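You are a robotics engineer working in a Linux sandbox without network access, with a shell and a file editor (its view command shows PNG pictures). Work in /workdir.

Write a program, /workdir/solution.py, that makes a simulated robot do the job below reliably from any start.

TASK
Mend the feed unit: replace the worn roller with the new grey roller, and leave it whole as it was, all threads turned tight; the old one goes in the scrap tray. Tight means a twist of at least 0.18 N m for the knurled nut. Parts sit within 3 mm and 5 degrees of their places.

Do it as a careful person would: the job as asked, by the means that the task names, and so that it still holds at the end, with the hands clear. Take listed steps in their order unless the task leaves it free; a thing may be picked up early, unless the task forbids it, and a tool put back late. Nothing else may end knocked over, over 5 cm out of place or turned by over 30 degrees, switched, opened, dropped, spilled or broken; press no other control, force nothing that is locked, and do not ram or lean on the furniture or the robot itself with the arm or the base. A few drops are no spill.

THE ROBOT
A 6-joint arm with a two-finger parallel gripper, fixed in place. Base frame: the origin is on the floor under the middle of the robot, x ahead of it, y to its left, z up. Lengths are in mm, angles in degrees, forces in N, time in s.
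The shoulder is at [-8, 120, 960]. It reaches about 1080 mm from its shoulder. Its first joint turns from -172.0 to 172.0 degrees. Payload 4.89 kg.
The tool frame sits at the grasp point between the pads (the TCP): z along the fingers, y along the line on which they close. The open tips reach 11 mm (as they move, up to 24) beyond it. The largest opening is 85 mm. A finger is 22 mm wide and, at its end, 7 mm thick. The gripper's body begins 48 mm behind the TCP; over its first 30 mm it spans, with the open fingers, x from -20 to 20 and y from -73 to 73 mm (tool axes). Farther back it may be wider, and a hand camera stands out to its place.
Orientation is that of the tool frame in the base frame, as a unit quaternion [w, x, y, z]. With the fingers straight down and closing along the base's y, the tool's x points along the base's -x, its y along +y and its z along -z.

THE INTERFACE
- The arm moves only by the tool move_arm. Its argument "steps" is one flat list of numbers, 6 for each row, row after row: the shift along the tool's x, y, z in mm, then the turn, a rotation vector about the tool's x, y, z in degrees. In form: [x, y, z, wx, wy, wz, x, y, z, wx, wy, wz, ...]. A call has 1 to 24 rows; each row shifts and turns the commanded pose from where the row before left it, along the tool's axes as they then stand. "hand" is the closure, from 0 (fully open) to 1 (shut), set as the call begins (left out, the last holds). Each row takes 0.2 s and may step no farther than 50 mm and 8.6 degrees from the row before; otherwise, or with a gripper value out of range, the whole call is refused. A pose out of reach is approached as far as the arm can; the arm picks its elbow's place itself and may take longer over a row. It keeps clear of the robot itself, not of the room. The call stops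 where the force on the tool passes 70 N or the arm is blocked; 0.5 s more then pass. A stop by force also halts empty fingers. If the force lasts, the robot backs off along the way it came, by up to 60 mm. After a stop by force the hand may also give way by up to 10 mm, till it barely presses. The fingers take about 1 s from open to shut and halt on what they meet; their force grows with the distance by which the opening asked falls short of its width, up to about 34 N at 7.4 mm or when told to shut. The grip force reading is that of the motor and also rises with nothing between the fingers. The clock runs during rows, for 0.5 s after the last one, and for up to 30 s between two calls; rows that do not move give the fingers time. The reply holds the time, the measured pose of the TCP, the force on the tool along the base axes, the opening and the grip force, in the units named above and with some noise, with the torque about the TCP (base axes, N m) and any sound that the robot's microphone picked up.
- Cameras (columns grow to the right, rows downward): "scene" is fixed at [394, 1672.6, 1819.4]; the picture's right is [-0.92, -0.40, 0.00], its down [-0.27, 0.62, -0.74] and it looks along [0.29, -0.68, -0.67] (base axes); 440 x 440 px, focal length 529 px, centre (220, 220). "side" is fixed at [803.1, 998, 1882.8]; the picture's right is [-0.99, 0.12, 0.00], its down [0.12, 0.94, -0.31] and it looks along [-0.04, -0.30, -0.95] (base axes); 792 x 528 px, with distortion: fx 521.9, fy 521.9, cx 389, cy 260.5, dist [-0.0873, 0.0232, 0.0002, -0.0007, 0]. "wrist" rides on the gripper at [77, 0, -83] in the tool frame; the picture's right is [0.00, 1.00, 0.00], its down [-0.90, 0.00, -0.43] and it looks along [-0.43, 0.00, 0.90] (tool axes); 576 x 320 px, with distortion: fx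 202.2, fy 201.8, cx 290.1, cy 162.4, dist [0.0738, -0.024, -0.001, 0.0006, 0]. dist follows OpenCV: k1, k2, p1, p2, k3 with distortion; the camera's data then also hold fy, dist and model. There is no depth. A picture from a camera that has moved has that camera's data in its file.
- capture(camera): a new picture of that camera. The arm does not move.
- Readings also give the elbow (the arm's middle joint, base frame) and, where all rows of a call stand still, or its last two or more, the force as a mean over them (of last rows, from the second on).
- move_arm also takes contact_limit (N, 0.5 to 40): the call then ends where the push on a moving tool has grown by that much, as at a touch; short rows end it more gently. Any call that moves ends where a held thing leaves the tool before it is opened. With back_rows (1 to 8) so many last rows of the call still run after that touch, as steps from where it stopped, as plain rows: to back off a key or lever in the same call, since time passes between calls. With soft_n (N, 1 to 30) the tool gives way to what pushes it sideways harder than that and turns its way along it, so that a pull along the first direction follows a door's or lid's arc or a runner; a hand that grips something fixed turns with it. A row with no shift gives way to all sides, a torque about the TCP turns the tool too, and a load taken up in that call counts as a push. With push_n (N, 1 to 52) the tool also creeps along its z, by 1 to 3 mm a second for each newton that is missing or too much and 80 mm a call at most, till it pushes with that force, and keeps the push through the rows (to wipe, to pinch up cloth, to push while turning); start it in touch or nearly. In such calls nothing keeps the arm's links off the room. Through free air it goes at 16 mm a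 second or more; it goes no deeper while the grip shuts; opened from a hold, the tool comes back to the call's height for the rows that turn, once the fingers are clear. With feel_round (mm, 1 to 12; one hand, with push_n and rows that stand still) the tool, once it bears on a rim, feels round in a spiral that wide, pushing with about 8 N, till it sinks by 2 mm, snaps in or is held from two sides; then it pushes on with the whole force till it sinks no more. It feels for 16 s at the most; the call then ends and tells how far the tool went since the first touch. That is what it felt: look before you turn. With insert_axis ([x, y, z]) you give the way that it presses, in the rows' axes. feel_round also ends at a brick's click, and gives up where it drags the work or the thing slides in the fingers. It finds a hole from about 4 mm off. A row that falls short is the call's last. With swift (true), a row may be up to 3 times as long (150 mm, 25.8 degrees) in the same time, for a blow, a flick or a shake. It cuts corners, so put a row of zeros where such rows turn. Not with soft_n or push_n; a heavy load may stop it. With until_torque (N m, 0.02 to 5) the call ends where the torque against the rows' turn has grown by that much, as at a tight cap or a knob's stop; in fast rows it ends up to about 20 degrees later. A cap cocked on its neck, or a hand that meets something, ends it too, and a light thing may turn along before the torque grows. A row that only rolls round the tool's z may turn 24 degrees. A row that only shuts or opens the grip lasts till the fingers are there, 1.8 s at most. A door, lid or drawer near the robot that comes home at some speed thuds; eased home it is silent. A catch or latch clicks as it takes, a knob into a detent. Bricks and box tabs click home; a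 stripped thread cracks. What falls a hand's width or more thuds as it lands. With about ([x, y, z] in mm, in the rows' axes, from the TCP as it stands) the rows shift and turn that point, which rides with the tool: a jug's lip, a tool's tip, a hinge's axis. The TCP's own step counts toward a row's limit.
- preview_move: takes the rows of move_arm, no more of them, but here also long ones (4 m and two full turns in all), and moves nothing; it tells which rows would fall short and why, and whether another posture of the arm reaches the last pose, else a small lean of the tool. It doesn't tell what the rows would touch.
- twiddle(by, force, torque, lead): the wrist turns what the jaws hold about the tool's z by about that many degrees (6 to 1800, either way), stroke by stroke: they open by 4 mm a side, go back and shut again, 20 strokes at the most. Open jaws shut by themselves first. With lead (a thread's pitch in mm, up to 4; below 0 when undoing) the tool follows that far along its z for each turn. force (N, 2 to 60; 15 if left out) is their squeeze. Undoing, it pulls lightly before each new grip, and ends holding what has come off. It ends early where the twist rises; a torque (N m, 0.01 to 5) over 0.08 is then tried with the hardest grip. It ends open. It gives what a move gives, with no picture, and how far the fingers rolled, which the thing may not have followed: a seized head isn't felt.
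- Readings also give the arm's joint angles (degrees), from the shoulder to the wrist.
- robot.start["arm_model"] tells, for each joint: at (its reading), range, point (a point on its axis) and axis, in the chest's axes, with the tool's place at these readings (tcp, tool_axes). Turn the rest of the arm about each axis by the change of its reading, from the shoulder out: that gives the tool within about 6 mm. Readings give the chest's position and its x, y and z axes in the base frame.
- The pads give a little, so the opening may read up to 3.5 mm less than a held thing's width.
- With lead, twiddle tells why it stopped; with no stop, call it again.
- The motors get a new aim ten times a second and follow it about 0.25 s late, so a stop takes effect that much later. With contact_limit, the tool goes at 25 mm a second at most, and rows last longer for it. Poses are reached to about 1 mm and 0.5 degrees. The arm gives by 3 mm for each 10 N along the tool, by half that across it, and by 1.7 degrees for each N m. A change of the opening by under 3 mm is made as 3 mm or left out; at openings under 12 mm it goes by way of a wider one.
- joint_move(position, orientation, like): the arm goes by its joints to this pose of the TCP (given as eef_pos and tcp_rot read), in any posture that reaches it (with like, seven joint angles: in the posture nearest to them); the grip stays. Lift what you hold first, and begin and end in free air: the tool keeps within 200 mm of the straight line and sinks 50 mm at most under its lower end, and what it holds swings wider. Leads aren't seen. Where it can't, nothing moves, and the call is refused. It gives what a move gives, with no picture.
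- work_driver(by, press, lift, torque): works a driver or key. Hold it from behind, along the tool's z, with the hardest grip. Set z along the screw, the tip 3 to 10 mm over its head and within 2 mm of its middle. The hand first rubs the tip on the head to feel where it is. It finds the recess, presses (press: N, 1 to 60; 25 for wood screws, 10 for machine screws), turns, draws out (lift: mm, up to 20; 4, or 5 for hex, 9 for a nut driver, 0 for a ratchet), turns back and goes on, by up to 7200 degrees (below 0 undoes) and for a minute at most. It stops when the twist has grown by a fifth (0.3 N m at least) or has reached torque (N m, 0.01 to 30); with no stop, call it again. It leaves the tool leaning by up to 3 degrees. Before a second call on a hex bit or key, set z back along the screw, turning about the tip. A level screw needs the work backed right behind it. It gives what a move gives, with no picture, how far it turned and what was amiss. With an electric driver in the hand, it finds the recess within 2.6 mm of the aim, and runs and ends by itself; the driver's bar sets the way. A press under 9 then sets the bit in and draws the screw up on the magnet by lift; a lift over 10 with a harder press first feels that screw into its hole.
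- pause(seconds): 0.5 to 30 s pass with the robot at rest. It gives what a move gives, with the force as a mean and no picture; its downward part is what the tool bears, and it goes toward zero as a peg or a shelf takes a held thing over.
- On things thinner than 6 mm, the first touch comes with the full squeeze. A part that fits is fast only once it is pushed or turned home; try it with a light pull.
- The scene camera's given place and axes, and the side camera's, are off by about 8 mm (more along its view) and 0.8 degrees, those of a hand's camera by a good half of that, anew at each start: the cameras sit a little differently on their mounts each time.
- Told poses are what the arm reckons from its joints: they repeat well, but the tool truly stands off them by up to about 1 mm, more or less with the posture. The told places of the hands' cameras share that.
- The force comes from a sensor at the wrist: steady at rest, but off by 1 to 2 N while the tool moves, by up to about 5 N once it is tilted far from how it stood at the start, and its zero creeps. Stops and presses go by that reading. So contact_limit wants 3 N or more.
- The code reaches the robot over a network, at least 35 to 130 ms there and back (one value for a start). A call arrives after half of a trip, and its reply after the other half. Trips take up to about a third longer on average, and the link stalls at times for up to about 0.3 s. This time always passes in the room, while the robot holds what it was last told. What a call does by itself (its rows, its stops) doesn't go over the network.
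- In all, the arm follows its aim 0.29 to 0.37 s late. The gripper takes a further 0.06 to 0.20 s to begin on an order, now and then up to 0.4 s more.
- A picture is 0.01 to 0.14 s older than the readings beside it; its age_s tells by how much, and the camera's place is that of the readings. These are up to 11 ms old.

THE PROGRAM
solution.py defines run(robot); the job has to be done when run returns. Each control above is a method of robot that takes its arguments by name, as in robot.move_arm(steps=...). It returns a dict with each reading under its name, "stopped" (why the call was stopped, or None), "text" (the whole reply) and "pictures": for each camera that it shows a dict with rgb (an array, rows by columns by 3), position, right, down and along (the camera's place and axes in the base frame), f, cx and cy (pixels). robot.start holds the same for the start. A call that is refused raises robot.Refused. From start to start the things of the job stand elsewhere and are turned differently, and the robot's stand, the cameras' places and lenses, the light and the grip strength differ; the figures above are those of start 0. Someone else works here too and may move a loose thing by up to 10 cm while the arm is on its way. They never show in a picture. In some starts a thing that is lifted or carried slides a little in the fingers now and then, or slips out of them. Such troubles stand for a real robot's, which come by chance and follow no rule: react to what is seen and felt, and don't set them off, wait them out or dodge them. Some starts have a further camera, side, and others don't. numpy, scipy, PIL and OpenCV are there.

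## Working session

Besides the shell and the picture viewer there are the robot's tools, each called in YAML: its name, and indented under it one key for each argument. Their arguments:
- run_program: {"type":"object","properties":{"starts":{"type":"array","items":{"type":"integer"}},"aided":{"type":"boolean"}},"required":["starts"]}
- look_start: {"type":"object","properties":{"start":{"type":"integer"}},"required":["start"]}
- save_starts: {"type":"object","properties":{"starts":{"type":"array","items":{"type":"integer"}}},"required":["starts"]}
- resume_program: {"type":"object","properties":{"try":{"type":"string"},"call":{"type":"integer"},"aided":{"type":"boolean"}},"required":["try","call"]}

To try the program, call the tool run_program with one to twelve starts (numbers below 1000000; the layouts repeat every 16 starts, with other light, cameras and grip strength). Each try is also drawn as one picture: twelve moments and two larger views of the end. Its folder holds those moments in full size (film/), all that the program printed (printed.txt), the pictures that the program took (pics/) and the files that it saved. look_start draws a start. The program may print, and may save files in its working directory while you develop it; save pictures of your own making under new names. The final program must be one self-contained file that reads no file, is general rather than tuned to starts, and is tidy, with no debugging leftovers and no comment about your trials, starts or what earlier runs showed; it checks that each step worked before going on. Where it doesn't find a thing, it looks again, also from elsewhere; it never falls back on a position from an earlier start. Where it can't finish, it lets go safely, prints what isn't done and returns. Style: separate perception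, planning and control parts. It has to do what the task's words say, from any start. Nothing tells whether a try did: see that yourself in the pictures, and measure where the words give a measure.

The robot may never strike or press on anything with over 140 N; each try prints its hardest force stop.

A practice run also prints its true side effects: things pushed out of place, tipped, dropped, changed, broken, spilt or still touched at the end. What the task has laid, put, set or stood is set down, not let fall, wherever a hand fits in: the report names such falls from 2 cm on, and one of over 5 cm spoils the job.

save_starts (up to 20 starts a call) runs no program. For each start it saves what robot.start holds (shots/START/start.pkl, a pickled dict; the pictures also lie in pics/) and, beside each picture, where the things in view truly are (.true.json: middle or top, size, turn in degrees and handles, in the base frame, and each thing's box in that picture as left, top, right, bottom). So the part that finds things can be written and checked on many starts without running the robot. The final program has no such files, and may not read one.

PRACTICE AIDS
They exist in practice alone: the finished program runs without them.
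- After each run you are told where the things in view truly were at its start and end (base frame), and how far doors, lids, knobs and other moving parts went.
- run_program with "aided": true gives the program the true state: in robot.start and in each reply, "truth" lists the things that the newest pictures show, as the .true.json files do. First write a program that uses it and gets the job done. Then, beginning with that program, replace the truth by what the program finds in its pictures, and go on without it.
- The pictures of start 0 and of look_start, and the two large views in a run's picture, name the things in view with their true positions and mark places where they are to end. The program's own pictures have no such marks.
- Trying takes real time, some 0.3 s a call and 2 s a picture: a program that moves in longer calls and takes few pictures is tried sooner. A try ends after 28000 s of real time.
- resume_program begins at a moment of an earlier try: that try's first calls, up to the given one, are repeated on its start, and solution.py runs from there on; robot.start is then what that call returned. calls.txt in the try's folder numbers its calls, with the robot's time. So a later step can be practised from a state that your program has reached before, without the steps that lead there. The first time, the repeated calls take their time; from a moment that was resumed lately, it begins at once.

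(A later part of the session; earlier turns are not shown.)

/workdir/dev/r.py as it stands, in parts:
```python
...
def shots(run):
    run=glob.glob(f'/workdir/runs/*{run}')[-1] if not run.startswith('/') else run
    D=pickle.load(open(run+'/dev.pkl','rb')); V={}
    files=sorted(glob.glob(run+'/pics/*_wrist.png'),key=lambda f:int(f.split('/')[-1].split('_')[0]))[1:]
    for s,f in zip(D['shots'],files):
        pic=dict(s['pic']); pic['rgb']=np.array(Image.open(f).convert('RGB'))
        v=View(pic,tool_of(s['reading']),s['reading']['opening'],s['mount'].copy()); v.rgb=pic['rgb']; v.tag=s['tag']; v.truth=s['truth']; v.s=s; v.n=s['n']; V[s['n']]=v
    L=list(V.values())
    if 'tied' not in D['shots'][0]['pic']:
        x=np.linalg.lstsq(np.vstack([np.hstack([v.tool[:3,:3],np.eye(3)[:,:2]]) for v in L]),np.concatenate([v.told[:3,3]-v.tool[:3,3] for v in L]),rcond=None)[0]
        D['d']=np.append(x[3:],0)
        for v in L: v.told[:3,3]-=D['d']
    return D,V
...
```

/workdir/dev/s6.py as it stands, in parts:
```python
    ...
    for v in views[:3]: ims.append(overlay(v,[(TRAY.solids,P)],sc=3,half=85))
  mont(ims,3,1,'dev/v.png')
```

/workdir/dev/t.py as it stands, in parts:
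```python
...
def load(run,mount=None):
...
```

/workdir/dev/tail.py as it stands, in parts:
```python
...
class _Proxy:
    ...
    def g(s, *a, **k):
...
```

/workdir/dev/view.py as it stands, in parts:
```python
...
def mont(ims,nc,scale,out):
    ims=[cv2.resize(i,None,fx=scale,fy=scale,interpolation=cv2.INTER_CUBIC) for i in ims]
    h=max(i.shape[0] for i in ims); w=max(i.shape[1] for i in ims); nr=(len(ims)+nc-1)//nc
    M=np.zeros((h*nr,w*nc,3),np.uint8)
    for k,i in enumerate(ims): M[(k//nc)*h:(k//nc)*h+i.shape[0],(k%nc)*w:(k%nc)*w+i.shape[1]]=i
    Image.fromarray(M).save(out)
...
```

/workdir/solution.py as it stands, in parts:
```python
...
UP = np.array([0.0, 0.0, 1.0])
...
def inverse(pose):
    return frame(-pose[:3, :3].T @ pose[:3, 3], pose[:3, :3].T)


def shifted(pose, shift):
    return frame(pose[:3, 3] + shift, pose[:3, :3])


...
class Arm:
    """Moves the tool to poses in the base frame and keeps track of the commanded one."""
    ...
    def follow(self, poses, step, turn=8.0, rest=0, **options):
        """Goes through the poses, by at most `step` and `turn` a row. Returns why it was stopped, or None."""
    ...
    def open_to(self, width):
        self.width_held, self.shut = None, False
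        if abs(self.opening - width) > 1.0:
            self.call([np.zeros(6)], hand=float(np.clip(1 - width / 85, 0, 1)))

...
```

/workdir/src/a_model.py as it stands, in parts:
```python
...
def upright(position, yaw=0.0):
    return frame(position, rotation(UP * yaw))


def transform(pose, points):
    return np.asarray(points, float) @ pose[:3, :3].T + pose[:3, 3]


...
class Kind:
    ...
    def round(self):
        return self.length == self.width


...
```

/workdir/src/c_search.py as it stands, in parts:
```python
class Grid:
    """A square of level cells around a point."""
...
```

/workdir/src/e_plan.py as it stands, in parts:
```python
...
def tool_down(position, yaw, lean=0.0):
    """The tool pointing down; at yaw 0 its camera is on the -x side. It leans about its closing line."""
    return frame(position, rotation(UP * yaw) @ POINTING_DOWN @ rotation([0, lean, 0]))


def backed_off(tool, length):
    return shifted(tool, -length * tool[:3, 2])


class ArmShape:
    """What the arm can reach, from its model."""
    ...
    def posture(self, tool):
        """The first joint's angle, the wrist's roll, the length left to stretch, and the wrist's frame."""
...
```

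run_program:
  starts: [33,34,37,38,39,41,42,46]
  aided: true

```text
start 33: the program ran to its end; ended at 916 s after 459 calls; force stops 0; side effects: none; picture: runs/017_start33/film.png
truly, at the start (base frame, mm): feed unit middle [486.0, 500.0, 831.0], turned -12.0 degrees; drive gear middle [486.0, 500.0, 807.0], turned -12.0 degrees; grey roller middle [606.0, 444.0, 800.0], turned 124.0 degrees; bridge plate middle [486.0, 500.0, 869.0], turned -12.0 degrees; knurled nut middle [435.0, 511.0, 881.0], turned -12.0 degrees; knurled nut middle [537.0, 489.0, 881.0], turned -12.0 degrees; worn roller middle [486.0, 500.0, 832.0], turned -12.0 degrees; scrap top [720.0, 290.0, 784.0], turned -35.0 degrees
truly, at the end (base frame, mm): feed unit middle [512.0, 469.0, 831.0], turned 21.0 degrees; drive gear middle [512.0, 470.0, 807.0], turned 21.0 degrees; grey roller middle [512.0, 470.0, 832.0], turned -3.0 degrees; bridge plate middle [512.0, 470.0, 869.0], turned 21.0 degrees; knurled nut middle [462.0, 619.0, 787.0], turned 170.0 degrees; knurled nut middle [710.0, 685.0, 787.0], turned 31.0 degrees; worn roller middle [720.0, 288.0, 804.0], turned 43.0 degrees; scrap top [720.0, 290.0, 784.0], turned -35.0 degrees; wide knurled knob middle [714.0, 717.0, 813.0], turned to 0.0 degrees (shut -180.0, open 180.0); brown leather middle [642.0, 813.0, 879.0], turned to 0.6 degrees (shut 0.0, open 80.0); small knurled knob middle [648.0, 795.0, 839.0], turned to 0.0 degrees (shut -180.0, open 180.0); spindle feed knob middle [751.0, 674.0, 808.0], turned to 0.0 degrees (shut -180.0, open 180.0); tan leather pocket middle [662.0, 833.0, 892.0], turned -45.0 degrees; brown leather middle [681.0, 852.0, 904.0], turned to -0.5 degrees (shut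 0.0, open 80.0); tan leather offcut middle [569.0, 753.0, 781.0], turned -15.0 degrees; emery roller middle [716.0, 837.0, 887.0], turned to 0.0 degrees (shut 0.0, open 360.0)
truly, parts that move: foot lift lever turns from 0 (shut) to 60 (open) degrees: -0 at the start, -0 to -0 on the way, -0 at the end; brown leather turns from 0 (shut) to 80 (open) degrees: 0.6 at the start, -0 to 0.6 on the way, 0.6 at the end; brown leather turns from 0 (shut) to 80 (open) degrees: 0.6 at the start, 0.6 to 0.6 on the way, 0.6 at the end; thickness dial turns from -60 (shut) to 120 (open) degrees: 0 at the start, 0 to 0 on the way, 0 at the end; presser foot slides from 0 (shut) to 8 (open) mm: 0.4 at the start, 0.4 to 0.4 on the way, 0.4 at the end; small knurled knob turns from -180 (shut) to 180 (open) degrees: 0 at the start, 0 to 0 on the way, 0 at the end; brown leather turns from 0 (shut) to 80 (open) degrees: -0.5 at the start, -0.5 to -0.5 on the way, -0.5 at the end; skiver switch turns from 9 (shut) to -9 (open) degrees: 9 at the start, 9 to 9 on the way, 9 at the end
Trying again: dropped on purpose
Trying again: dropped on purpose
Trying again: the grey roller is not where it was
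Trying again: dropped on purpose
Trying again: the hand didn't get to its place
Trying again: the hand didn't get to its place
Trying again: the hand didn't get to its place
Trying again: the hand didn't get to its place
Trying again: the hand didn't get to its place
Trying again: the hand didn't get to its place
Trying again: the hand didn't get to its place
Trying again: the hand didn't get to its place
Trying again: the hand didn't get to its place
Trying again: the hand didn't get to its place
Trying again: the hand didn't get to its place
Trying again: the hand didn't get to its place
Trying again: the hand didn't get to its place
Trying again: the hand didn't get to its place
Trying again: the hand didn't get to its place
Trying again: the hand didn't get to its place
Trying again: the hand didn't get to its place
Trying again: the hand didn't get to its place
Trying again: the hand didn't get to its place
Trying again: the hand didn't get to its place
Trying again: the hand didn't get to its place
Trying again: the hand didn't get to its place
Trying again: the hand didn't get to its place
Trying again: the hand didn't get to its place
Trying again: the hand didn't get to its place
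Trying again: the hand didn't get to its place
Trying again: the hand didn't get to its place
Trying again: the hand didn't get to its place
Trying again: the hand didn't get to its place
Stopped, since too much went wrong. Not done: the knurled nut is not fitted; the knurled nut is not fitted.
sim 916 real 1090 cpu 115 calls 459

start 34: the program ran to its end; ended at 916 s after 533 calls; force stops 0; side effects: none; picture: runs/017_start34/film.png
truly, at the start (base frame, mm): feed unit middle [606.0, 581.0, 831.0], turned -48.0 degrees; drive gear middle [606.0, 581.0, 807.0], turned -48.0 degrees; grey roller middle [727.0, 600.0, 800.0], turned 108.0 degrees; bridge plate middle [606.0, 581.0, 869.0], turned -48.0 degrees; knurled nut middle [571.0, 619.0, 881.0], turned -48.0 degrees; knurled nut middle [641.0, 542.0, 881.0], turned -48.0 degrees; worn roller middle [606.0, 581.0, 832.0], turned -48.0 degrees; scrap top [833.0, 364.0, 784.0], turned -15.0 degrees
truly, at the end (base frame, mm): feed unit middle [606.0, 581.0, 831.0], turned -48.0 degrees; drive gear middle [606.0, 581.0, 807.0], turned -48.0 degrees; grey roller middle [606.0, 581.0, 832.0], turned 150.0 degrees; bridge plate middle [606.0, 581.0, 869.0], turned -47.0 degrees; knurled nut middle [571.0, 619.0, 881.0], turned 172.0 degrees; knurled nut middle [641.0, 542.0, 881.0], turned 81.0 degrees; worn roller middle [834.0, 365.0, 804.0], turned -88.0 degrees; scrap top [833.0, 364.0, 784.0], turned -15.0 degrees; scrap tray middle [833.0, 364.0, 794.0], turned -15.0 degrees; speed dial middle [993.0, 535.0, 834.0], turned to -45.0 degrees (shut -45.0, open 45.0); skiver switch middle [958.0, 572.0, 831.0], turned to 9.0 degrees (shut 9.0, open -9.0); bench brush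 middle [1090.0, 350.0, 798.0], turned -45.0 degrees; burnisher switch middle [1163.0, 385.0, 817.0], turned to 9.0 degrees (shut 9.0, open -9.0); chestnut leather offcut middle [884.0, 672.0, 781.0], turned -95.0 degrees; burnishing wheel middle [1158.0, 511.0, 875.0], turned to 0.0 degrees (shut 0.0, open 360.0); hand wheel middle [1039.0, 728.0, 846.0], turned to 0.0 degrees (shut 0.0, open 360.0)
truly, parts that move: foot lift lever turns from 0 (shut) to 60 (open) degrees: -0 at the start, -0 to -0 on the way, -0 at the end; spindle feed knob turns from -180 (shut) to 180 (open) degrees: 0 at the start, 0 to 0 on the way, 0 at the end; wide knurled knob turns from -180 (shut) to 180 (open) degrees: 0 at the start, 0 to 0 on the way, 0 at the end; skiver switch turns from 9 (shut) to -9 (open) degrees: 9 at the start, 9 to 9 on the way, 9 at the end; speed dial turns from -45 (shut) to 45 (open) degrees: -45 at the start, -45 to -45 on the way, -45 at the end; small knurled knob turns from -180 (shut) to 180 (open) degrees: 0 at the start, 0 to 0 on the way, 0 at the end; brown leather turns from 0 (shut) to 80 (open) degrees: 0.6 at the start, -0 to 0.6 on the way, 0.6 at the end; hand wheel turns from 0 (shut) to 360 (open) degrees: 0 at the start, 0 to 0 on the way, 0 at the end
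Trying again: dropped on purpose
Trying again: dropped on purpose
Trying again: dropped on purpose
Trying again: dropped on purpose
Done: the grey roller is in, both nuts are tight and the worn roller is in the tray.
sim 916 real 1205 cpu 60 calls 533

start 37: the program ran to its end; ended at 723 s after 352 calls; force stops 0; side effects: none; picture: runs/017_start37/film.png
truly, at the start (base frame, mm): feed unit middle [633.0, 657.0, 831.0], turned 20.0 degrees; drive gear middle [633.0, 657.0, 807.0], turned 20.0 degrees; grey roller middle [674.0, 548.0, 800.0], turned 126.0 degrees; bridge plate middle [633.0, 657.0, 869.0], turned 20.0 degrees; knurled nut middle [584.0, 639.0, 881.0], turned 20.0 degrees; knurled nut middle [681.0, 675.0, 881.0], turned 20.0 degrees; worn roller middle [633.0, 657.0, 832.0], turned 20.0 degrees; scrap top [774.0, 342.0, 784.0], turned -54.0 degrees
truly, at the end (base frame, mm): feed unit middle [615.0, 639.0, 831.0], turned 23.0 degrees; drive gear middle [615.0, 639.0, 807.0], turned 23.0 degrees; grey roller middle [707.0, 583.0, 798.0], turned 48.0 degrees; brass bush middle [415.0, 527.0, 786.0], turned 16.0 degrees; bridge plate middle [580.0, 484.0, 784.0], turned 15.0 degrees; knurled nut middle [573.0, 561.0, 787.0], turned -134.0 degrees; knurled nut middle [471.0, 615.0, 787.0], turned -150.0 degrees; worn roller middle [775.0, 342.0, 804.0], turned 45.0 degrees; scrap top [774.0, 342.0, 784.0], turned -54.0 degrees; foot lift lever middle [718.0, 870.0, 1037.0], turned to -0.0 degrees (shut 0.0, open 60.0); brown leather middle [678.0, 848.0, 879.0], turned to 0.6 degrees (shut 0.0, open 80.0); wide knurled knob middle [749.0, 752.0, 813.0], turned to 0.0 degrees (shut -180.0, open 180.0); spindle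 feed knob middle [787.0, 709.0, 808.0], turned to 0.0 degrees (shut -180.0, open 180.0); presser foot middle [766.0, 876.0, 952.0], slid to 0.4 (shut 0.0, open 8.0); tan leather pocket middle [698.0, 868.0, 892.0], turned -45.0 degrees; small knurled knob middle [683.0, 830.0, 839.0], turned to 0.0 degrees (shut -180.0, open 180.0)
truly, parts that move: foot lift lever turns from 0 (shut) to 60 (open) degrees: -0 at the start, -0 to -0 on the way, -0 at the end; brown leather turns from 0 (shut) to 80 (open) degrees: 0.6 at the start, -0 to 0.6 on the way, 0.6 at the end; thickness dial turns from -60 (shut) to 120 (open) degrees: 0 at the start, 0 to 0 on the way, 0 at the end; presser foot slides from 0 (shut) to 8 (open) mm: 0.4 at the start, 0.4 to 0.4 on the way, 0.4 at the end; small knurled knob turns from -180 (shut) to 180 (open) degrees: 0 at the start, 0 to 0 on the way, 0 at the end; wide knurled knob turns from -180 (shut) to 180 (open) degrees: 0 at the start, 0 to 0 on the way, 0 at the end; spindle feed knob turns from -180 (shut) to 180 (open) degrees: 0 at the start, 0 to 0 on the way, 0 at the end; brown leather turns from 0 (shut) to 80 (open) degrees: 0.6 at the start, 0.6 to 0.6 on the way, 0.6 at the end
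Trying again: dropped on purpose
Trying again: dropped on purpose
Trying again: dropped on purpose
Trying again: the hand didn't get to its place
Trying again: the hand didn't get to its place
Trying again: the hand didn't get to its place
Trying again: the hand didn't get to its place
Trying again: the hand didn't get to its place
Trying again: the hand didn't get to its place
Trying again: the hand didn't get to its place
Trying again: the hand didn't get to its place
Trying again: the hand didn't get to its place
Trying again: the hand didn't get to its place
Trying again: the hand didn't get to its place
Trying again: the hand didn't get to its place
Trying again: the hand didn't get to its place
Trying again: the hand didn't get to its place
Trying again: the hand didn't get to its place
Trying again: the hand didn't get to its place
Trying again: the hand didn't get to its place
Trying again: the hand didn't get to its place
Trying again: the hand didn't get to its place
Trying again: the hand didn't get to its place
Trying again: the hand didn't get to its place
Trying again: the hand didn't get to its place
Trying again: the hand didn't get to its place
Trying again: the hand didn't get to its place
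Trying again: the hand didn't get to its place
Trying again: the hand didn't get to its place
Trying again: the hand didn't get to its place
Trying again: the hand didn't get to its place
Trying again: the hand didn't get to its place
Trying again: the hand didn't get to its place
Trying again: the hand didn't get to its place
Trying again: the hand didn't get to its place
Trying again: the hand didn't get to its place
Stopped, since too much went wrong. Not done: the grey roller is not fitted; the brass bush is not fitted; the bridge plate is not fitted; the knurled nut is not fitted; the knurled nut is not fitted.
sim 723 real 867 cpu 64 calls 352

start 38: the program ran to its end; ended at 1331 s after 696 calls; force stops 0; side effects: none; picture: runs/017_start38/film.png
truly, at the start (base frame, mm): feed unit middle [640.0, 659.0, 831.0], turned -61.0 degrees; drive gear middle [640.0, 659.0, 807.0], turned -61.0 degrees; grey roller middle [640.0, 479.0, 800.0], turned 127.0 degrees; bridge plate middle [640.0, 659.0, 869.0], turned -61.0 degrees; knurled nut middle [615.0, 705.0, 881.0], turned -61.0 degrees; knurled nut middle [665.0, 614.0, 881.0], turned -61.0 degrees; worn roller middle [640.0, 659.0, 832.0], turned -61.0 degrees; scrap top [801.0, 312.0, 784.0], turned -57.0 degrees; feed unit leaflet middle [299.0, 766.0, 913.0], turned -51.0 degrees
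truly, at the end (base frame, mm): feed unit middle [640.0, 658.0, 831.0], turned -62.0 degrees; drive gear middle [640.0, 658.0, 807.0], turned -62.0 degrees; grey roller middle [640.0, 659.0, 832.0], turned 154.0 degrees; bridge plate middle [640.0, 659.0, 869.0], turned -62.0 degrees; knurled nut middle [616.0, 704.0, 881.0], turned -33.0 degrees; knurled nut middle [664.0, 612.0, 881.0], turned -148.0 degrees; worn roller middle [799.0, 313.0, 804.0], turned -2.0 degrees; scrap top [801.0, 312.0, 784.0], turned -57.0 degrees; scrap tray middle [801.0, 312.0, 794.0], turned -57.0 degrees; speed dial middle [922.0, 464.0, 834.0], turned to -45.0 degrees (shut -45.0, open 45.0); skiver switch middle [887.0, 501.0, 831.0], turned to 9.0 degrees (shut 9.0, open -9.0); bench brush middle [1020.0, 280.0, 798.0], turned -45.0 degrees; burnishing wheel middle [1087.0, 441.0, 875.0], turned to 0.0 degrees (shut 0.0, open 360.0); burnisher switch middle [1092.0, 315.0, 817.0], turned to 9.0 degrees (shut 9.0, open -9.0); chestnut leather offcut middle [813.0, 601.0, 781.0], turned -95.0 degrees; hand wheel middle [968.0, 658.0, 846.0], turned to 0.0 degrees (shut 0.0, open 360.0)
truly, parts that move: foot lift lever turns from 0 (shut) to 60 (open) degrees: -0 at the start, -0 to -0 on the way, -0 at the end; brown leather turns from 0 (shut) to 80 (open) degrees: 0.6 at the start, -0 to 0.6 on the way, 0.6 at the end; thickness dial turns from -60 (shut) to 120 (open) degrees: 0 at the start, 0 to 0 on the way, 0 at the end; presser foot slides from 0 (shut) to 8 (open) mm: 0.4 at the start, 0.4 to 0.4 on the way, 0.4 at the end; small knurled knob turns from -180 (shut) to 180 (open) degrees: 0 at the start, 0 to 0 on the way, 0 at the end; spindle feed knob turns from -180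 (shut) to 180 (open) degrees: 0 at the start, 0 to 0 on the way, 0 at the end; wide knurled knob turns from -180 (shut) to 180 (open) degrees: 0 at the start, 0 to 0 on the way, 0 at the end; skiver switch turns from 9 (shut) to -9 (open) degrees: 9 at the start, 9 to 9 on the way, 9 at the end
Trying again: dropped on purpose
Trying again: dropped on purpose
Trying again: dropped on purpose
Trying again: dropped on purpose
Done: the grey roller is in, both nuts are tight and the worn roller is in the tray.
sim 1331 real 1582 cpu 282 calls 696

start 39: the program ran to its end; ended at 1457 s after 963 calls; force stops 0; side effects: none; picture: runs/017_start39/film.png
truly, at the start (base frame, mm): feed unit middle [838.0, -195.0, 831.0], turned -54.0 degrees; drive gear middle [838.0, -195.0, 807.0], turned -54.0 degrees; grey roller middle [698.0, -326.0, 800.0], turned 80.0 degrees; bridge plate middle [838.0, -195.0, 869.0], turned -54.0 degrees; knurled nut middle [807.0, -153.0, 881.0], turned -54.0 degrees; knurled nut middle [868.0, -237.0, 881.0], turned -54.0 degrees; worn roller middle [838.0, -195.0, 832.0], turned -54.0 degrees; scrap top [668.0, -477.0, 784.0], turned -72.0 degrees; feed unit leaflet middle [679.0, 116.0, 913.0], turned -90.0 degrees
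truly, at the end (base frame, mm): 
truly, parts that move: foot lift lever turns from 0 (shut) to 60 (open) degrees: -0 at the start, -0 to -0 on the way, -0 at the end; brown leather turns from 0 (shut) to 80 (open) degrees: 0.6 at the start, 0.6 to 0.6 on the way, 0.6 at the end; thickness dial turns from -60 (shut) to 120 (open) degrees: 0 at the start, 0 to 0 on the way, 0 at the end; brown leather turns from 0 (shut) to 80 (open) degrees: 0.6 at the start, 0.6 to 0.6 on the way, 0.6 at the end; presser foot slides from 0 (shut) to 8 (open) mm: 0.4 at the start, 0.4 to 0.4 on the way, 0.4 at the end; brown leather turns from 0 (shut) to 80 (open) degrees: -0.5 at the start, -0.5 to -0.5 on the way, -0.5 at the end; emery roller turns from 0 (shut) to 360 (open) degrees: 0 at the start, 0 to 0 on the way, 0 at the end; wide knurled knob turns from -180 (shut) to 180 (open) degrees: 0 at the start, 0 to 0 on the way, 0 at the end
Trying again: dropped on purpose
Trying again: dropped on purpose
Trying again: it slipped out of the fingers
Trying again: the brass bush is not where it was
Trying again: the hand didn't get to its place
Trying again: the hand didn't get to its place
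Trying again: the hand didn't get to its place
Trying again: the hand didn't get to its place
Trying again: the hand didn't get to its place
Trying again: the hand didn't get to its place
Trying again: the hand didn't get to its place
Trying again: the hand didn't get to its place
Trying again: the fingers missed the brass bush
Trying again: it slipped out of the fingers
Trying again: it slipped out of the fingers
Stopped, since too much went wrong. Not done: the brass bush is not fitted; the bridge plate is not fitted; the knurled nut is not fitted; the knurled nut is not fitted.
sim 1457 real 1478 cpu 74 calls 963

start 41: the program ran to its end; ended at 1220 s after 563 calls; force stops 0; side effects: none; picture: runs/017_start41/film.png
truly, at the start (base frame, mm): feed unit middle [702.0, 474.0, 831.0], turned -115.0 degrees; drive gear middle [702.0, 474.0, 807.0], turned -115.0 degrees; grey roller middle [753.0, 381.0, 800.0], turned 131.0 degrees; brass bush middle [702.0, 474.0, 858.0], turned -115.0 degrees; bridge plate middle [702.0, 474.0, 869.0], turned -115.0 degrees; knurled nut middle [724.0, 521.0, 881.0], turned -115.0 degrees; knurled nut middle [680.0, 427.0, 881.0], turned -115.0 degrees; worn roller middle [702.0, 474.0, 832.0], turned -115.0 degrees; scrap top [822.0, 244.0, 784.0], turned -71.0 degrees; feed unit leaflet middle [342.0, 684.0, 913.0], turned -46.0 degrees
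truly, at the end (base frame, mm): feed unit middle [702.0, 474.0, 831.0], turned -115.0 degrees; drive gear middle [702.0, 475.0, 807.0], turned -114.0 degrees; grey roller middle [702.0, 474.0, 832.0], turned 76.0 degrees; bridge plate middle [702.0, 475.0, 869.0], turned -116.0 degrees; knurled nut middle [467.0, 890.0, 790.0], turned -30.0 degrees; knurled nut middle [680.0, 427.0, 881.0], turned -136.0 degrees; worn roller middle [822.0, 244.0, 804.0], turned -97.0 degrees; scrap top [822.0, 244.0, 784.0], turned -71.0 degrees; feed unit leaflet middle [329.0, 723.0, 913.0], turned -44.0 degrees; brown leather middle [525.0, 783.0, 784.0], turned to -0.0 degrees (shut 0.0, open 80.0); tan leather pocket middle [506.0, 760.0, 784.0], turned -41.0 degrees; brown leather middle [549.0, 816.0, 784.0], turned to -0.0 degrees (shut 0.0, open 80.0); brown leather middle [486.0, 737.0, 784.0], turned to -0.0 degrees (shut 0.0, open 80.0); chestnut leather pocket middle [573.0, 835.0, 784.0], turned -52.0 degrees; brown leather middle [596.0, 853.0, 784.0], turned to -0.0 degrees (shut 0.0, open 80.0); foot lift lever middle [789.0, 728.0, 1037.0], turned to -0.0 degrees (shut 0.0, open 60.0)
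truly, parts that move: foot lift lever turns from 0 (shut) to 60 (open) degrees: -0 at the start, -0 to -0 on the way, -0 at the end; thickness dial turns from -60 (shut) to 120 (open) degrees: 0 at the start, 0 to 0 on the way, 0 at the end; brown leather turns from 0 (shut) to 80 (open) degrees: 0.6 at the start, 0.6 to 0.6 on the way, 0.6 at the end; presser foot slides from 0 (shut) to 8 (open) mm: 0.4 at the start, 0.4 to 0.4 on the way, 0.4 at the end; small knurled knob turns from -180 (shut) to 180 (open) degrees: 0 at the start, 0 to 0 on the way, 0 at the end; brown leather turns from 0 (shut) to 80 (open) degrees: -0.5 at the start, -0.5 to -0.5 on the way, -0.5 at the end; wide knurled knob turns from -180 (shut) to 180 (open) degrees: 0 at the start, 0 to 0 on the way, 0 at the end; brown leather turns from 0 (shut) to 80 (open) degrees: 0.6 at the start, -0 to 0.6 on the way, 0.6 at the end
Trying again: dropped on purpose
Trying again: dropped on purpose
Trying again: dropped on purpose
Trying again: dropped on purpose
Trying again: the knurled nut is not where it was
Trying again: the hand didn't get to its place
Trying again: the hand didn't get to its place
Trying again: the hand didn't get to its place
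Trying again: the hand didn't get to its place
Trying again: the hand didn't get to its place
Trying again: the hand didn't get to its place
Trying again: the hand didn't get to its place
Trying again: the hand didn't get to its place
Trying again: the hand didn't get to its place
Trying again: the hand didn't get to its place
Trying again: the hand didn't get to its place
Trying again: the hand didn't get to its place
Trying again: the hand didn't get to its place
Trying again: the hand didn't get to its place
Trying again: the hand didn't get to its place
Trying again: the hand didn't get to its place
Trying again: the hand didn't get to its place
Trying again: the hand didn't get to its place
Trying again: the hand didn't get to its place
Trying again: the hand didn't get to its place
Trying again: the hand didn't get to its place
Trying again: the hand didn't get to its place
Trying again: the hand didn't get to its place
Trying again: the hand didn't get to its place
Trying again: the hand didn't get to its place
Trying again: the hand didn't get to its place
Stopped, since too much went wrong. Not done: the knurled nut is not fitted.
sim 1220 real 1370 cpu 197 calls 563

start 42: the program ran to its end; ended at 815 s after 449 calls; force stops 0; side effects: none; picture: runs/017_start42/film.png
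truly, at the start (base frame, mm): feed unit middle [635.0, 582.0, 831.0], turned -26.0 degrees; drive gear middle [635.0, 582.0, 807.0], turned -26.0 degrees; grey roller middle [769.0, 475.0, 800.0], turned 119.0 degrees; brass bush middle [635.0, 582.0, 858.0], turned -26.0 degrees; bridge plate middle [635.0, 582.0, 869.0], turned -26.0 degrees; knurled nut middle [589.0, 605.0, 881.0], turned -26.0 degrees; knurled nut middle [682.0, 559.0, 881.0], turned -26.0 degrees; worn roller middle [635.0, 582.0, 832.0], turned -26.0 degrees; scrap top [803.0, 333.0, 784.0], turned -55.0 degrees
truly, at the end (base frame, mm): feed unit middle [635.0, 582.0, 831.0], turned -26.0 degrees; drive gear middle [635.0, 582.0, 807.0], turned -26.0 degrees; grey roller middle [635.0, 582.0, 832.0], turned 142.0 degrees; brass bush middle [635.0, 582.0, 858.0], turned -28.0 degrees; bridge plate middle [574.0, 715.0, 792.0], turned -45.0 degrees; knurled nut middle [660.0, 449.0, 787.0], turned 157.0 degrees; knurled nut middle [677.0, 536.0, 809.0], turned 163.0 degrees; worn roller middle [802.0, 333.0, 804.0], turned -143.0 degrees; scrap top [803.0, 333.0, 784.0], turned -55.0 degrees; scrap tray middle [803.0, 333.0, 794.0], turned -55.0 degrees; skiver switch middle [993.0, 466.0, 831.0], turned to 9.0 degrees (shut 9.0, open -9.0); chestnut leather offcut middle [919.0, 566.0, 781.0], turned -95.0 degrees; foot lift lever middle [824.0, 834.0, 1037.0], turned to -0.0 degrees (shut 0.0, open 60.0); speed dial middle [1028.0, 429.0, 834.0], turned to -45.0 degrees (shut -45.0, open 45.0); spindle feed knob middle [893.0, 674.0, 808.0], turned to 0.0 degrees (shut -180.0, open 180.0); wide knurled knob middle [855.0, 717.0, 813.0], turned to 0.0 degrees (shut -180.0, open 180.0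)
truly, parts that move: foot lift lever turns from 0 (shut) to 60 (open) degrees: -0 at the start, -0 to -0 on the way, -0 at the end; brown leather turns from 0 (shut) to 80 (open) degrees: 0.6 at the start, 0.6 to 0.6 on the way, 0.6 at the end; thickness dial turns from -60 (shut) to 120 (open) degrees: 0 at the start, 0 to 0 on the way, 0 at the end; small knurled knob turns from -180 (shut) to 180 (open) degrees: 0 at the start, 0 to 0 on the way, 0 at the end; presser foot slides from 0 (shut) to 8 (open) mm: 0.4 at the start, 0.4 to 0.4 on the way, 0.4 at the end; brown leather turns from 0 (shut) to 80 (open) degrees: -0.5 at the start, -0.5 to -0.5 on the way, -0.5 at the end; brown leather turns from 0 (shut) to 80 (open) degrees: 0.6 at the start, -0 to 0.6 on the way, 0.6 at the end; wide knurled knob turns from -180 (shut) to 180 (open) degrees: 0 at the start, 0 to 0 on the way, 0 at the end
Trying again: dropped on purpose
Trying again: dropped on purpose
Trying again: dropped on purpose
Trying again: the hand didn't get to its place
Trying again: dropped on purpose
Trying again: the fingers missed the bridge plate
Trying again: the fingers missed the bridge plate
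Trying again: the fingers missed the bridge plate
Stopped, since the bridge plate was not found. Not done: the bridge plate is not fitted; the knurled nut is not fitted; the knurled nut is not fitted.
sim 814 real 947 cpu 84 calls 449

start 46: the program ran to its end; ended at 1011 s after 579 calls; force stops 0; side effects: none; picture: runs/017_start46/film.png
truly, at the start (base frame, mm): feed unit middle [648.0, 502.0, 831.0], turned -57.0 degrees; drive gear middle [648.0, 502.0, 807.0], turned -57.0 degrees; grey roller middle [737.0, 564.0, 800.0], turned 153.0 degrees; brass bush middle [648.0, 502.0, 858.0], turned -57.0 degrees; bridge plate middle [648.0, 502.0, 869.0], turned -57.0 degrees; knurled nut middle [619.0, 545.0, 881.0], turned -57.0 degrees; knurled nut middle [676.0, 458.0, 881.0], turned -57.0 degrees; worn roller middle [648.0, 502.0, 832.0], turned -57.0 degrees; scrap top [810.0, 430.0, 784.0], turned -39.0 degrees; scrap tray middle [810.0, 430.0, 794.0], turned -39.0 degrees
truly, at the end (base frame, mm): feed unit middle [647.0, 502.0, 831.0], turned -57.0 degrees; drive gear middle [647.0, 502.0, 807.0], turned -57.0 degrees; grey roller middle [647.0, 502.0, 832.0], turned -134.0 degrees; brass bush middle [648.0, 502.0, 858.0], turned -38.0 degrees; bridge plate middle [647.0, 502.0, 869.0], turned -57.0 degrees; knurled nut middle [619.0, 545.0, 881.0], turned -177.0 degrees; knurled nut middle [676.0, 458.0, 881.0], turned -80.0 degrees; worn roller middle [809.0, 429.0, 804.0], turned -116.0 degrees; scrap top [810.0, 430.0, 784.0], turned -39.0 degrees; scrap tray middle [810.0, 430.0, 794.0], turned -39.0 degrees; skiver switch middle [958.0, 572.0, 831.0], turned to 9.0 degrees (shut 9.0, open -9.0); speed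 dial middle [993.0, 535.0, 834.0], turned to -45.0 degrees (shut -45.0, open 45.0); chestnut leather offcut middle [884.0, 672.0, 781.0], turned -95.0 degrees; bench brush middle [1090.0, 350.0, 798.0], turned -45.0 degrees; burnishing wheel middle [1158.0, 511.0, 875.0], turned to 0.0 degrees (shut 0.0, open 360.0); burnisher switch middle [1163.0, 385.0, 817.0], turned to 9.0 degrees (shut 9.0, open -9.0)
truly, parts that move: skiver switch turns from 9 (shut) to -9 (open) degrees: 9 at the start, 9 to 9 on the way, 9 at the end; speed dial turns from -45 (shut) to 45 (open) degrees: -45 at the start, -45 to -45 on the way, -45 at the end; spindle feed knob turns from -180 (shut) to 180 (open) degrees: 0 at the start, 0 to 0 on the way, 0 at the end; wide knurled knob turns from -180 (shut) to 180 (open) degrees: 0 at the start, 0 to 0 on the way, 0 at the end; small knurled knob turns from -180 (shut) to 180 (open) degrees: 0 at the start, 0 to 0 on the way, 0 at the end; roller tilt knob turns from -180 (shut) to 180 (open) degrees: 0 at the start, 0 to 0 on the way, 0 at the end; brown leather turns from 0 (shut) to 80 (open) degrees: 0.6 at the start, -0 to 0.6 on the way, -0 at the end; foot lift lever turns from 0 (shut) to 60 (open) degrees: -0 at the start, -0 to -0 on the way, -0 at the end
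Trying again: dropped on purpose
Trying again: dropped on purpose
Trying again: dropped on purpose
Trying again: dropped on purpose
Trying again: the knurled nut is not where it was
Done: the grey roller is in, both nuts are tight and the worn roller is in the tray.
sim 1011 real 1270 cpu 108 calls 579
```

```bash
cd /workdir; cat > dev/lg.sh <<'E'
#!/bin/sh
# lg.sh run pattern before after [nth]
f=$(ls -d /workdir/runs/*$1)/log.txt
n=$(grep -n "$2" $f | sed -n "${5:-1}p" | cut -d: -f1)
sed -n "$((n-$3)),$((n+$4))p" $f | sed 's/  */ /g; s/np.float64//g; s/swift.: True/sw/; s/swift.: False//; s/contact_limit/cl/' | cut -c1-${6:-190}
E
chmod +x dev/lg.sh; for s in 33 37 41; do echo "== $s"; dev/lg.sh 017_start$s "didn't get" 9 14; done
```

```text
== 33
 399 741.2 = examine knurled nut-1 0.58 [709.5 685.1 787.2 y0.0 t0.0] up 180 err [-0.5 0.1 0.2] yaw 31.0 tilt 180 0.28/149 0.24/164 0.29/154 0.59/236 0.59/232 0.59/228 0.59/231 0.59/231 cpu 
 399 741.2 > fit knurled nut-1
 399 741.2 > draw_unit_near 
 399 741.2 > fetch knurled nut-1
 399 741.2 > pick knurled nut-1
 399 741.2 = plan_grip 512 [695.4 679.9 806.6 y20.0 t45.0] 32.0 cpu 0.1
 400 744.0 . 1 {'hand': 0.62} [681.9, 655.6, 863.0] y178 t0.2 F [0.6, 0.0, -0.1] Mz 0.0 o 32.5 
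 400 744.0 > travel 
 401 746.0 . 6 {'sw} [674.0, 669.7, 843.2] y-160 t45.5 F [-0.3, -0.1, 0.1] Mz -0.13 o 32.5 
 401 746.0 ! travel Mishap("the hand didn't get to its place")
 401 746.0 ! pick Mishap("the hand didn't get to its place")
 401 746.0 ! fetch Mishap("the hand didn't get to its place")
 401 746.0 ! fit Mishap("the hand didn't get to its place")
 401 746.0 > recover 
 402 748.6 . 9 {'cl': 15.0} [639.7, 660.2, 865.5] y-160 t44.9 F [0.3, 0.0, -0.2] Mz -0.12 o 32.5 
 402 748.6 > fit knurled nut-1
 402 748.6 > draw_unit_near 
 402 748.6 > fetch knurled nut-1
 402 748.6 > pick knurled nut-1
 402 748.6 = plan_grip 510 [695.4 679.9 806.6 y20.0 t45.0] 32.0 cpu 0.1
 402 748.6 > travel 
 403 751.6 . 3 {'sw, 'cl': 15.0} [669.0, 670.7, 845.1] y-160 t45.8 F [-0.2, -0.1, 0.6] Mz -0.14 o 32.5 
 403 751.6 ! travel Mishap("the hand didn't get to its place")
 403 751.6 ! pick Mishap("the hand didn't get to its place")
== 37
 281 527.3 > draw_unit_near 
 281 527.3 > fetch grey roller
 281 527.3 > pick grey roller
 281 527.3 = plan_grip 11 [712.7 578.1 806.3 y137.3 t45.0] 48.0 cpu 0.0
 282 529.4 . 1 {'hand': 0.44} [707.6, 583.4, 884.2] y-107 t0.2 F [-0.2, 0.2, 0.3] Mz 0.03 o 48.4 
 282 529.4 > travel 
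 283 532.0 . 9 {'sw} [737.2, 538.9, 852.1] y-43 t44.8 F [0.1, -0.3, -0.4] Mz 0.02 o 48.4 
 284 532.0 = track grey roller True [707.4 582.6 798.5 y47.7 t90.0] err [ 0.4 -0.4 0.5] yaw 48.0 tilt 90 0.57/98 0.57/98 cpu 0.0
 285 533.4 . 3 {'} [737.6, 548.2, 845.0] y-43 t44.8 F [1.0, -0.4, -0.9] Mz 0.08 o 48.4 
 285 533.4 ! pick Mishap("the hand didn't get to its place")
 285 533.4 ! fetch Mishap("the hand didn't get to its place")
 285 533.4 ! fit Mishap("the hand didn't get to its place")
 285 533.4 > recover 
 286 536.2 . 10 {'cl': 15.0} [741.7, 512.3, 877.4] y-43 t44.8 F [0.6, -0.2, -1.3] Mz 0.05 o 48.4 
 286 536.2 > fit grey roller
 286 536.2 > draw_unit_near 
 286 536.2 > fetch grey roller
 286 536.2 > pick grey roller
 286 536.2 = plan_grip 78 [704.2 585.5 835.7 y-42.3 t25.0] 48.0 cpu 0.1
 286 536.2 > travel 
 287 542.2 . 18 {'sw, 'cl': 15.0} [682.5, 598.6, 898.9] y137 t25.1 F [-0.7, 0.6, 0.5] Mz 0.01 o 48.4 
 287 542.2 ! travel Mishap("the hand didn't get to its place")
 287 542.2 ! pick Mishap("the hand didn't get to its place")
 287 542.2 ! fetch Mishap("the hand didn't get to its place")
== 41
 508 1014.5 = examine knurled nut1 0.47 [468.0 888.1 791.4 y-131.6 t22.8] up 23 err [ 1. -1.9 1.4] yaw -30.0 tilt 180 0.18/168 0.11/188 0.12/155 0.26/177 0.27/172 0.47/204 0.25/180 0.28/181 
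 508 1014.5 > fit knurled nut1
 508 1014.5 > draw_unit_near 
 508 1014.5 > fetch knurled nut1
 508 1014.5 > pick knurled nut1
 508 1014.5 = plan_grip 430 [472.1 880.3 810.2 y-62.2 t25.0] 38.0 cpu 0.1
 509 1017.1 . 1 {'hand': 0.55} [439.8, 814.4, 869.5] y-163 t0.3 F [-0.1, -0.6, -0.4] Mz -0.01 o 38.0 
 509 1017.1 > travel 
 510 1020.4 . 9 {'sw} [473.7, 865.3, 903.0] y123 t24.6 F [-0.5, -1.1, -0.2] Mz -0.08 o 38.0 S 9: the arm was blocked (forearm on something outside); the
 510 1020.4 ! travel Mishap("the hand didn't get to its place")
 510 1020.4 ! pick Mishap("the hand didn't get to its place")
 510 1020.4 ! fetch Mishap("the hand didn't get to its place")
 510 1020.4 ! fit Mishap("the hand didn't get to its place")
 510 1020.4 > recover 
 511 1023.0 . 9 {'cl': 15.0} [481.5, 848.3, 943.8] y123 t24.6 F [-0.3, -0.4, -0.6] Mz -0.04 o 38.0 
 511 1023.0 > fit knurled nut1
 511 1023.0 > draw_unit_near 
 511 1023.0 > fetch knurled nut1
 511 1023.0 > pick knurled nut1
 511 1023.0 = plan_grip 428 [472.1 880.3 810.2 y-62.2 t25.0] 38.0 cpu 0.1
 511 1023.0 > travel 
 512 1027.9 . 5 {'sw, 'cl': 15.0} [484.6, 866.3, 906.8] y119 t25.8 F [-0.5, -0.6, -0.2] Mz -0.07 o 38.0 S 4: the arm was blocked (forearm on something outside); the
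 512 1027.9 ! travel Mishap("the hand didn't get to its place")
 512 1027.9 ! pick Mishap("the hand didn't get to its place")
```

```bash
cd /workdir; ls runs/017_start33; grep -n "^40[0-3] \|^40[0-3]:" runs/017_start33/calls.txt | cut -c1-420; sed -n 400,404p runs/017_start33/calls.txt | cut -c1-420; cat > dev/p2.py <<'E'
exec(open('/workdir/dev/r.py').read())
D,V=shots('017_start33'); v=list(V.values())[-1]; sh=ArmShape(D['start']); print(v.n, v.s['reading']['joint angles'], D['start']['arm_model']['range'])
for lean in (45,-45):
    t=tool_down((695.4,679.9,806.6),-160,lean); print(t[:3,2],backed_off(t,39)[:3,3],sh.posture(backed_off(t,39))[:3])
E
python dev/p2.py
```

```text
calls.txt
dev.pkl
film
film.png
log.txt
pics
printed.txt
solution.py
400:400 744.0 s move_arm
401:401 746.0 s move_arm
402:402 748.6 s move_arm
403:403 751.6 s move_arm
400 744.0 s move_arm
401 746.0 s move_arm
402 748.6 s move_arm
403 751.6 s move_arm
404 754.2 s move_arm
399 [38.0, 71.2, 0.0, 17.7, 88.7, 90.1, -140.0] [[-170.0, 170.0], [-95.0, 112.0], [0.0, 0.0], [2.0, 164.0], [-66.0, 273.0], [-170.0, 170.0], [-175.0, 175.0]]
[ 0.66  0.24 -0.71] [669.49 670.47 834.18] (np.float64(43.590425559645084), np.float64(-162.84001018331767), np.float64(143.47187269807148))
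[-0.66 -0.24 -0.71] [721.31 689.33 834.18] (np.float64(35.37236748729538), np.float64(-168.99875772769113), np.float64(-220.77854706064215))
```

```bash
cd /workdir; cat src/[a-z]_*.py > solution.py; cat >> solution.py <<'E'

def run(robot):
    np.set_printoptions(suppress=True, precision=1)
    shape = ArmShape(robot.start); arm = Arm(robot, shape)
    arm.follow([shifted(arm.aim, UP * 60)], 40)
    arm.follow([tool_down((620, 600, 1060), 178)], 40)
    arm.follow([tool_down((681.9, 655.6, 900), 178)], 30)
    arm.open_to(32)
    goal = tool_down((669.5, 670.5, 834.2), -160, 45)
    for z in (40, 20, 10, 0):
        s = arm.follow([shifted(goal, UP * z)], 15, rest=1, contact_limit=8.0)
        print(z, s, (arm.pose - goal)[:3, 3], arm.reply['joint angles'], arm.reply['elbow'])
    print(arm.reply['text'])
    rows = inverse(arm.pose) @ shifted(goal, -UP * 20)
    print(robot.preview_move(steps=[*map(float, rows[:3, 3]), 0, 0, 0])['text'])
E
```

```text
(no output)
```

run_program:
  starts: [33]
  aided: true

```text
start 33: the program ran to its end; ended at 19 s after 9 calls; force stops 0; side effects: none; picture: runs/018_start33/film.png
truly, at the start (base frame, mm): feed unit middle [486.0, 500.0, 831.0], turned -12.0 degrees; drive gear middle [486.0, 500.0, 807.0], turned -12.0 degrees; grey roller middle [606.0, 444.0, 800.0], turned 124.0 degrees; bridge plate middle [486.0, 500.0, 869.0], turned -12.0 degrees; knurled nut middle [435.0, 511.0, 881.0], turned -12.0 degrees; knurled nut middle [537.0, 489.0, 881.0], turned -12.0 degrees; worn roller middle [486.0, 500.0, 832.0], turned -12.0 degrees; scrap top [720.0, 290.0, 784.0], turned -35.0 degrees
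truly, at the end (base frame, mm): feed unit middle [486.0, 500.0, 831.0], turned -12.0 degrees; drive gear middle [486.0, 500.0, 807.0], turned -12.0 degrees; grey roller middle [606.0, 444.0, 800.0], turned 124.0 degrees; bridge plate middle [486.0, 500.0, 869.0], turned -12.0 degrees; knurled nut middle [435.0, 511.0, 881.0], turned -12.0 degrees; knurled nut middle [537.0, 489.0, 881.0], turned -9.0 degrees; worn roller middle [486.0, 500.0, 832.0], turned -12.0 degrees; scrap top [720.0, 290.0, 784.0], turned -35.0 degrees; wide knurled knob middle [714.0, 717.0, 813.0], turned to 0.0 degrees (shut -180.0, open 180.0); spindle feed knob middle [751.0, 674.0, 808.0], turned to 0.0 degrees (shut -180.0, open 180.0); small knurled knob middle [648.0, 795.0, 839.0], turned to 0.0 degrees (shut -180.0, open 180.0); brown leather middle [642.0, 813.0, 879.0], turned to 0.6 degrees (shut 0.0, open 80.0); bare spindle middle [756.0, 799.0, 846.0], turned to 0.0 degrees (shut 0.0, open 360.0); tan leather offcut middle [569.0, 753.0, 781.0], turned -15.0 degrees; tan leather pocket middle [662.0, 833.0, 892.0], turned -45.0 degrees; chestnut leather offcut middle [778.0, 566.0, 781.0], turned -95.0 degrees
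truly, parts that move: foot lift lever turns from 0 (shut) to 60 (open) degrees: -0 at the start, -0 to -0 on the way, -0 at the end; brown leather turns from 0 (shut) to 80 (open) degrees: 0.6 at the start, 0.6 to 0.6 on the way, 0.6 at the end; presser foot slides from 0 (shut) to 8 (open) mm: 0.4 at the start, 0.4 to 0.4 on the way, 0.4 at the end; wide knurled knob turns from -180 (shut) to 180 (open) degrees: 0 at the start, 0 to 0 on the way, 0 at the end; spindle feed knob turns from -180 (shut) to 180 (open) degrees: 0 at the start, 0 to 0 on the way, 0 at the end; thickness dial turns from -60 (shut) to 120 (open) degrees: 0 at the start, 0 to 0 on the way, 0 at the end; brown leather turns from 0 (shut) to 80 (open) degrees: -0.5 at the start, -0.5 to -0.5 on the way, -0.5 at the end; emery roller turns from 0 (shut) to 360 (open) degrees: 0 at the start, 0 to 0 on the way, 0 at the end
40 None [-0.1 -0.8 40.6] [43.5, 55.4, 0.0, 69.3, 167.4, 106.3, -162.9] [309.0, 246.0, 1201.1]
20 None [ 0.4 -0.2 20.3] [43.5, 57.2, 0.0, 69.1, 168.9, 106.3, -162.9] [314.0, 251.0, 1190.2]
10 None [ 1.3  0.2 17.4] [43.5, 57.8, 0.0, 68.9, 169.8, 106.3, -162.9] [316.1, 252.8, 1187.1]
0 stopped in row 2: the arm was blocked (forearm on something outside); the commanded pose is now the measured one [ 3.8  1.  32.6] [43.4, 56.7, 0.0, 69.0, 169.7, 106.2, -163.0] [313.0, 249.3, 1192.9]
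time: 18.6
eef_pos: [673.3, 671.5, 866.8]
tcp_rot: [-0.073, 0.906, 0.158, 0.386]
force: [-0.1, -0.4, 0.9]
moment: [0.02, 0.1, -0.12]
opening: 31.9
grip_force: 0.0
joint angles: [43.4, 56.7, 0.0, 69.0, 169.7, 106.2, -163.0]
elbow: [313.0, 249.3, 1192.9]
joints allow a turn about the tool's z of: [330.0, -10.0]
the forearm leant on something, up to 81 N
chest position: [0.0, -0.1, 960.0]
chest axes: [[1.0, 0.0, 0.0], [0.0, 1.0, 0.0], [0.0, 0.0, 1.0]]
hardest press of base, trunk or arm so far: 80 N
stops so far: 1
stopped in row 2: the arm was blocked (forearm on something outside); the commanded pose is now the measured one
every row is in reach
```

```bash
cd /workdir; python - <<'E'
exec(open('/workdir/dev/r.py').read())
d=pickle.load(open('shots/1/start.pkl','rb')); m=d['arm_model']
for k in m: print(k,np.array(m[k]).round(2).tolist())
sh=ArmShape(d); print(sh.span,sh.side,sh.wrist,sh.hand,sh.origin,d['elbow'])
E
ls runs/018_start33/film | tail -5
```

```text
at [41.53, -2.18, 0.0, 101.51, 99.36, 90.01, 41.54]
range [[-170.0, 170.0], [-95.0, 112.0], [0.0, 0.0], [2.0, 164.0], [-66.0, 273.0], [-170.0, 170.0], [-175.0, 175.0]]
point [[60.0, 0.0, 0.0], [-31.5, 103.3, 0.0], [-31.5, 103.3, 0.0], [43.3, -5.5, 424.7], [332.8, 251.0, 361.1], [248.6, 346.1, 361.1], [323.5, 412.4, 261.2]]
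axis [[0.0, 0.0, 1.0], [-0.66, 0.75, 0.0], [0.0, 0.0, 0.0], [-0.66, 0.75, 0.0], [0.66, -0.75, 0.0], [-0.75, -0.66, -0.0], [0.0, 0.0, -1.0]]
07_19s.png
08_19s.png
09_19s.png
10_19s.png
11_19s.pngTraceback (most recent call last):
  File "<stdin>", line 3, in <module>
numpy._core._exceptions._UFuncOutputCastingError: Cannot cast ufunc 'multiply' output from dtype('float64') to dtype('bool') with casting rule 'same_kind'
```

View /workdir/runs/018_start33/film.png

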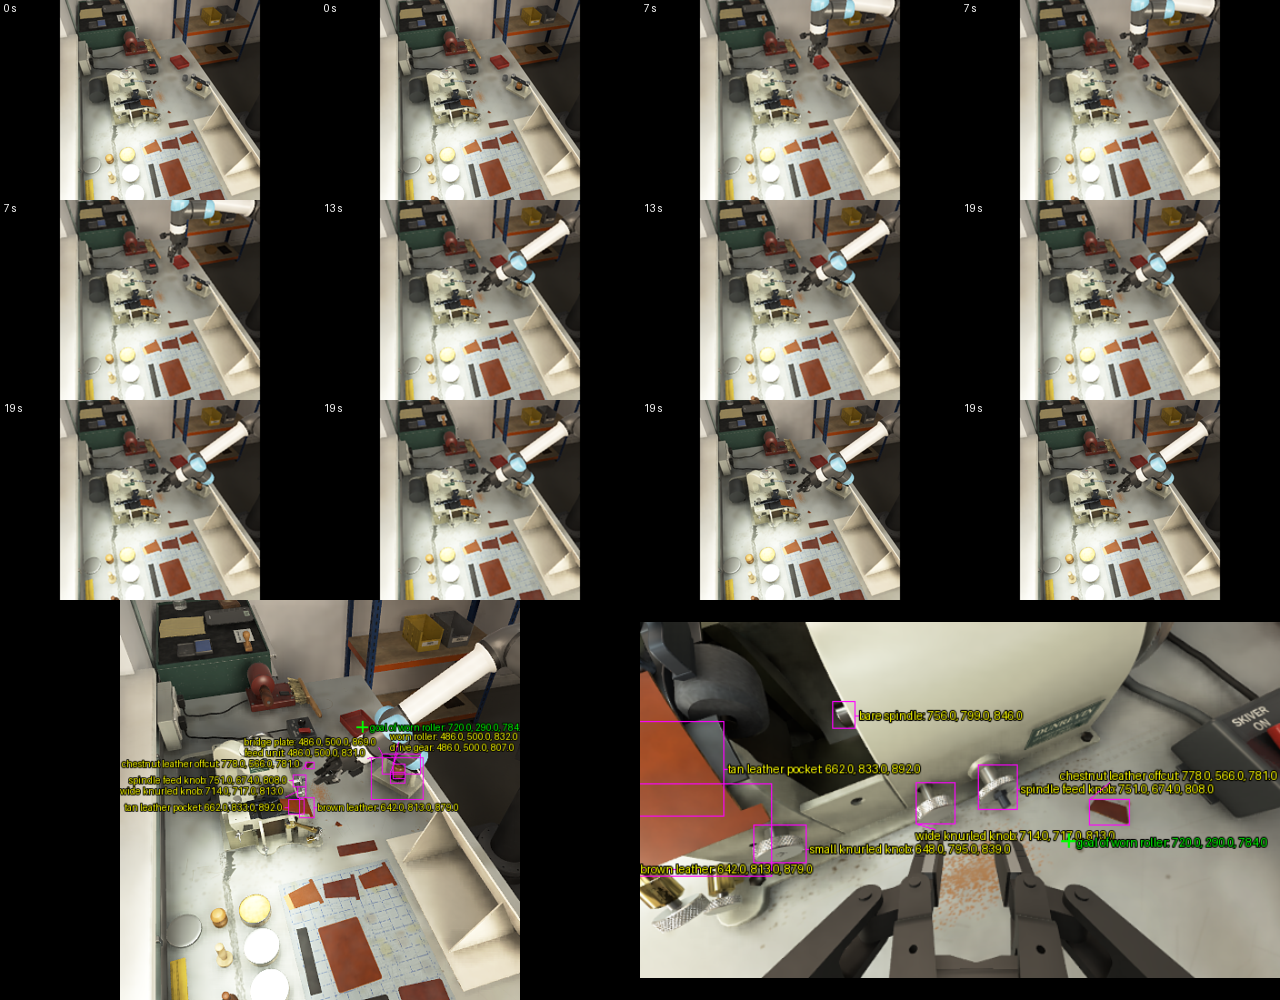

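```bash
cd /workdir; cat > dev/p3.py <<'E'
exec(open('/workdir/dev/r.py').read())
import json
ims=[]
for run in sys.argv[1:]:
    D=pickle.load(open(glob.glob(f'/workdir/runs/*{run}')[-1]+'/dev.pkl','rb')); u=[s['unit'] for s in D['shots'] if s['unit'] is not None][14]; room=D['room']
    im=np.full((400,400,3),255,np.uint8); px=lambda p:(int(200-(p[1]-u[1,3])/3),int(200-(p[0]-u[0,3])/3))
    m=D['map']; g=Grid(m['xy'][0]+480,480,3.0); 
    for p in g.xy[m['b']==0][::3]: cv2.circle(im,px(p),1,(225,225,225),-1)
    for p in room[np.argsort(room[:,2])]:
        h=(p[2]-780)/280; cv2.circle(im,px(p),1,(int(255*min(1,h)),0,int(255*max(0,1-h))),-1)
    T={t['name']:t for s in D['shots'] for t in (s['truth'] or [])[::-1]}
    for s in D['shots'][:20]:
        for t in s['truth'] or []: T[t['name']]=t
    for n in ('feed unit leaflet','feed unit'):
        if n in T:
            t=T[n]; c=transform(upright(t['centre'],t['yaw']),np.array([(1,1,0),(1,-1,0),(-1,-1,0),(-1,1,0)])*np.array(t['size'])/2); cv2.polylines(im,[np.array([px(p) for p in c])],True,(0,160,0),1)
    cv2.circle(im,px((60,0)),6,(0,0,0),-1); cv2.putText(im,run,(4,14),0,0.5,(0,0,0)); cv2.rectangle(im,(0,0),(399,399),(0,0,0)); ims.append(im)
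print(T.get('feed unit leaflet'))
mont(ims,4,1,'dev/v.png')
E
python dev/p3.py 015_start32 017_start33 017_start34 016_start35 015_start36 017_start37 017_start38 017_start39 015_start24 017_start41 017_start42 015_start27 016_start44 015_start29 017_start46 016_start47
```

```text
{'name': 'feed unit leaflet', 'centre': [285.0, 727.0, 913.0], 'size': [420.0, 193.0, 265.0], 'yaw': -43.0, 'tilt': 0, 'foot_top_z': [780.0, 1045.0]}
```

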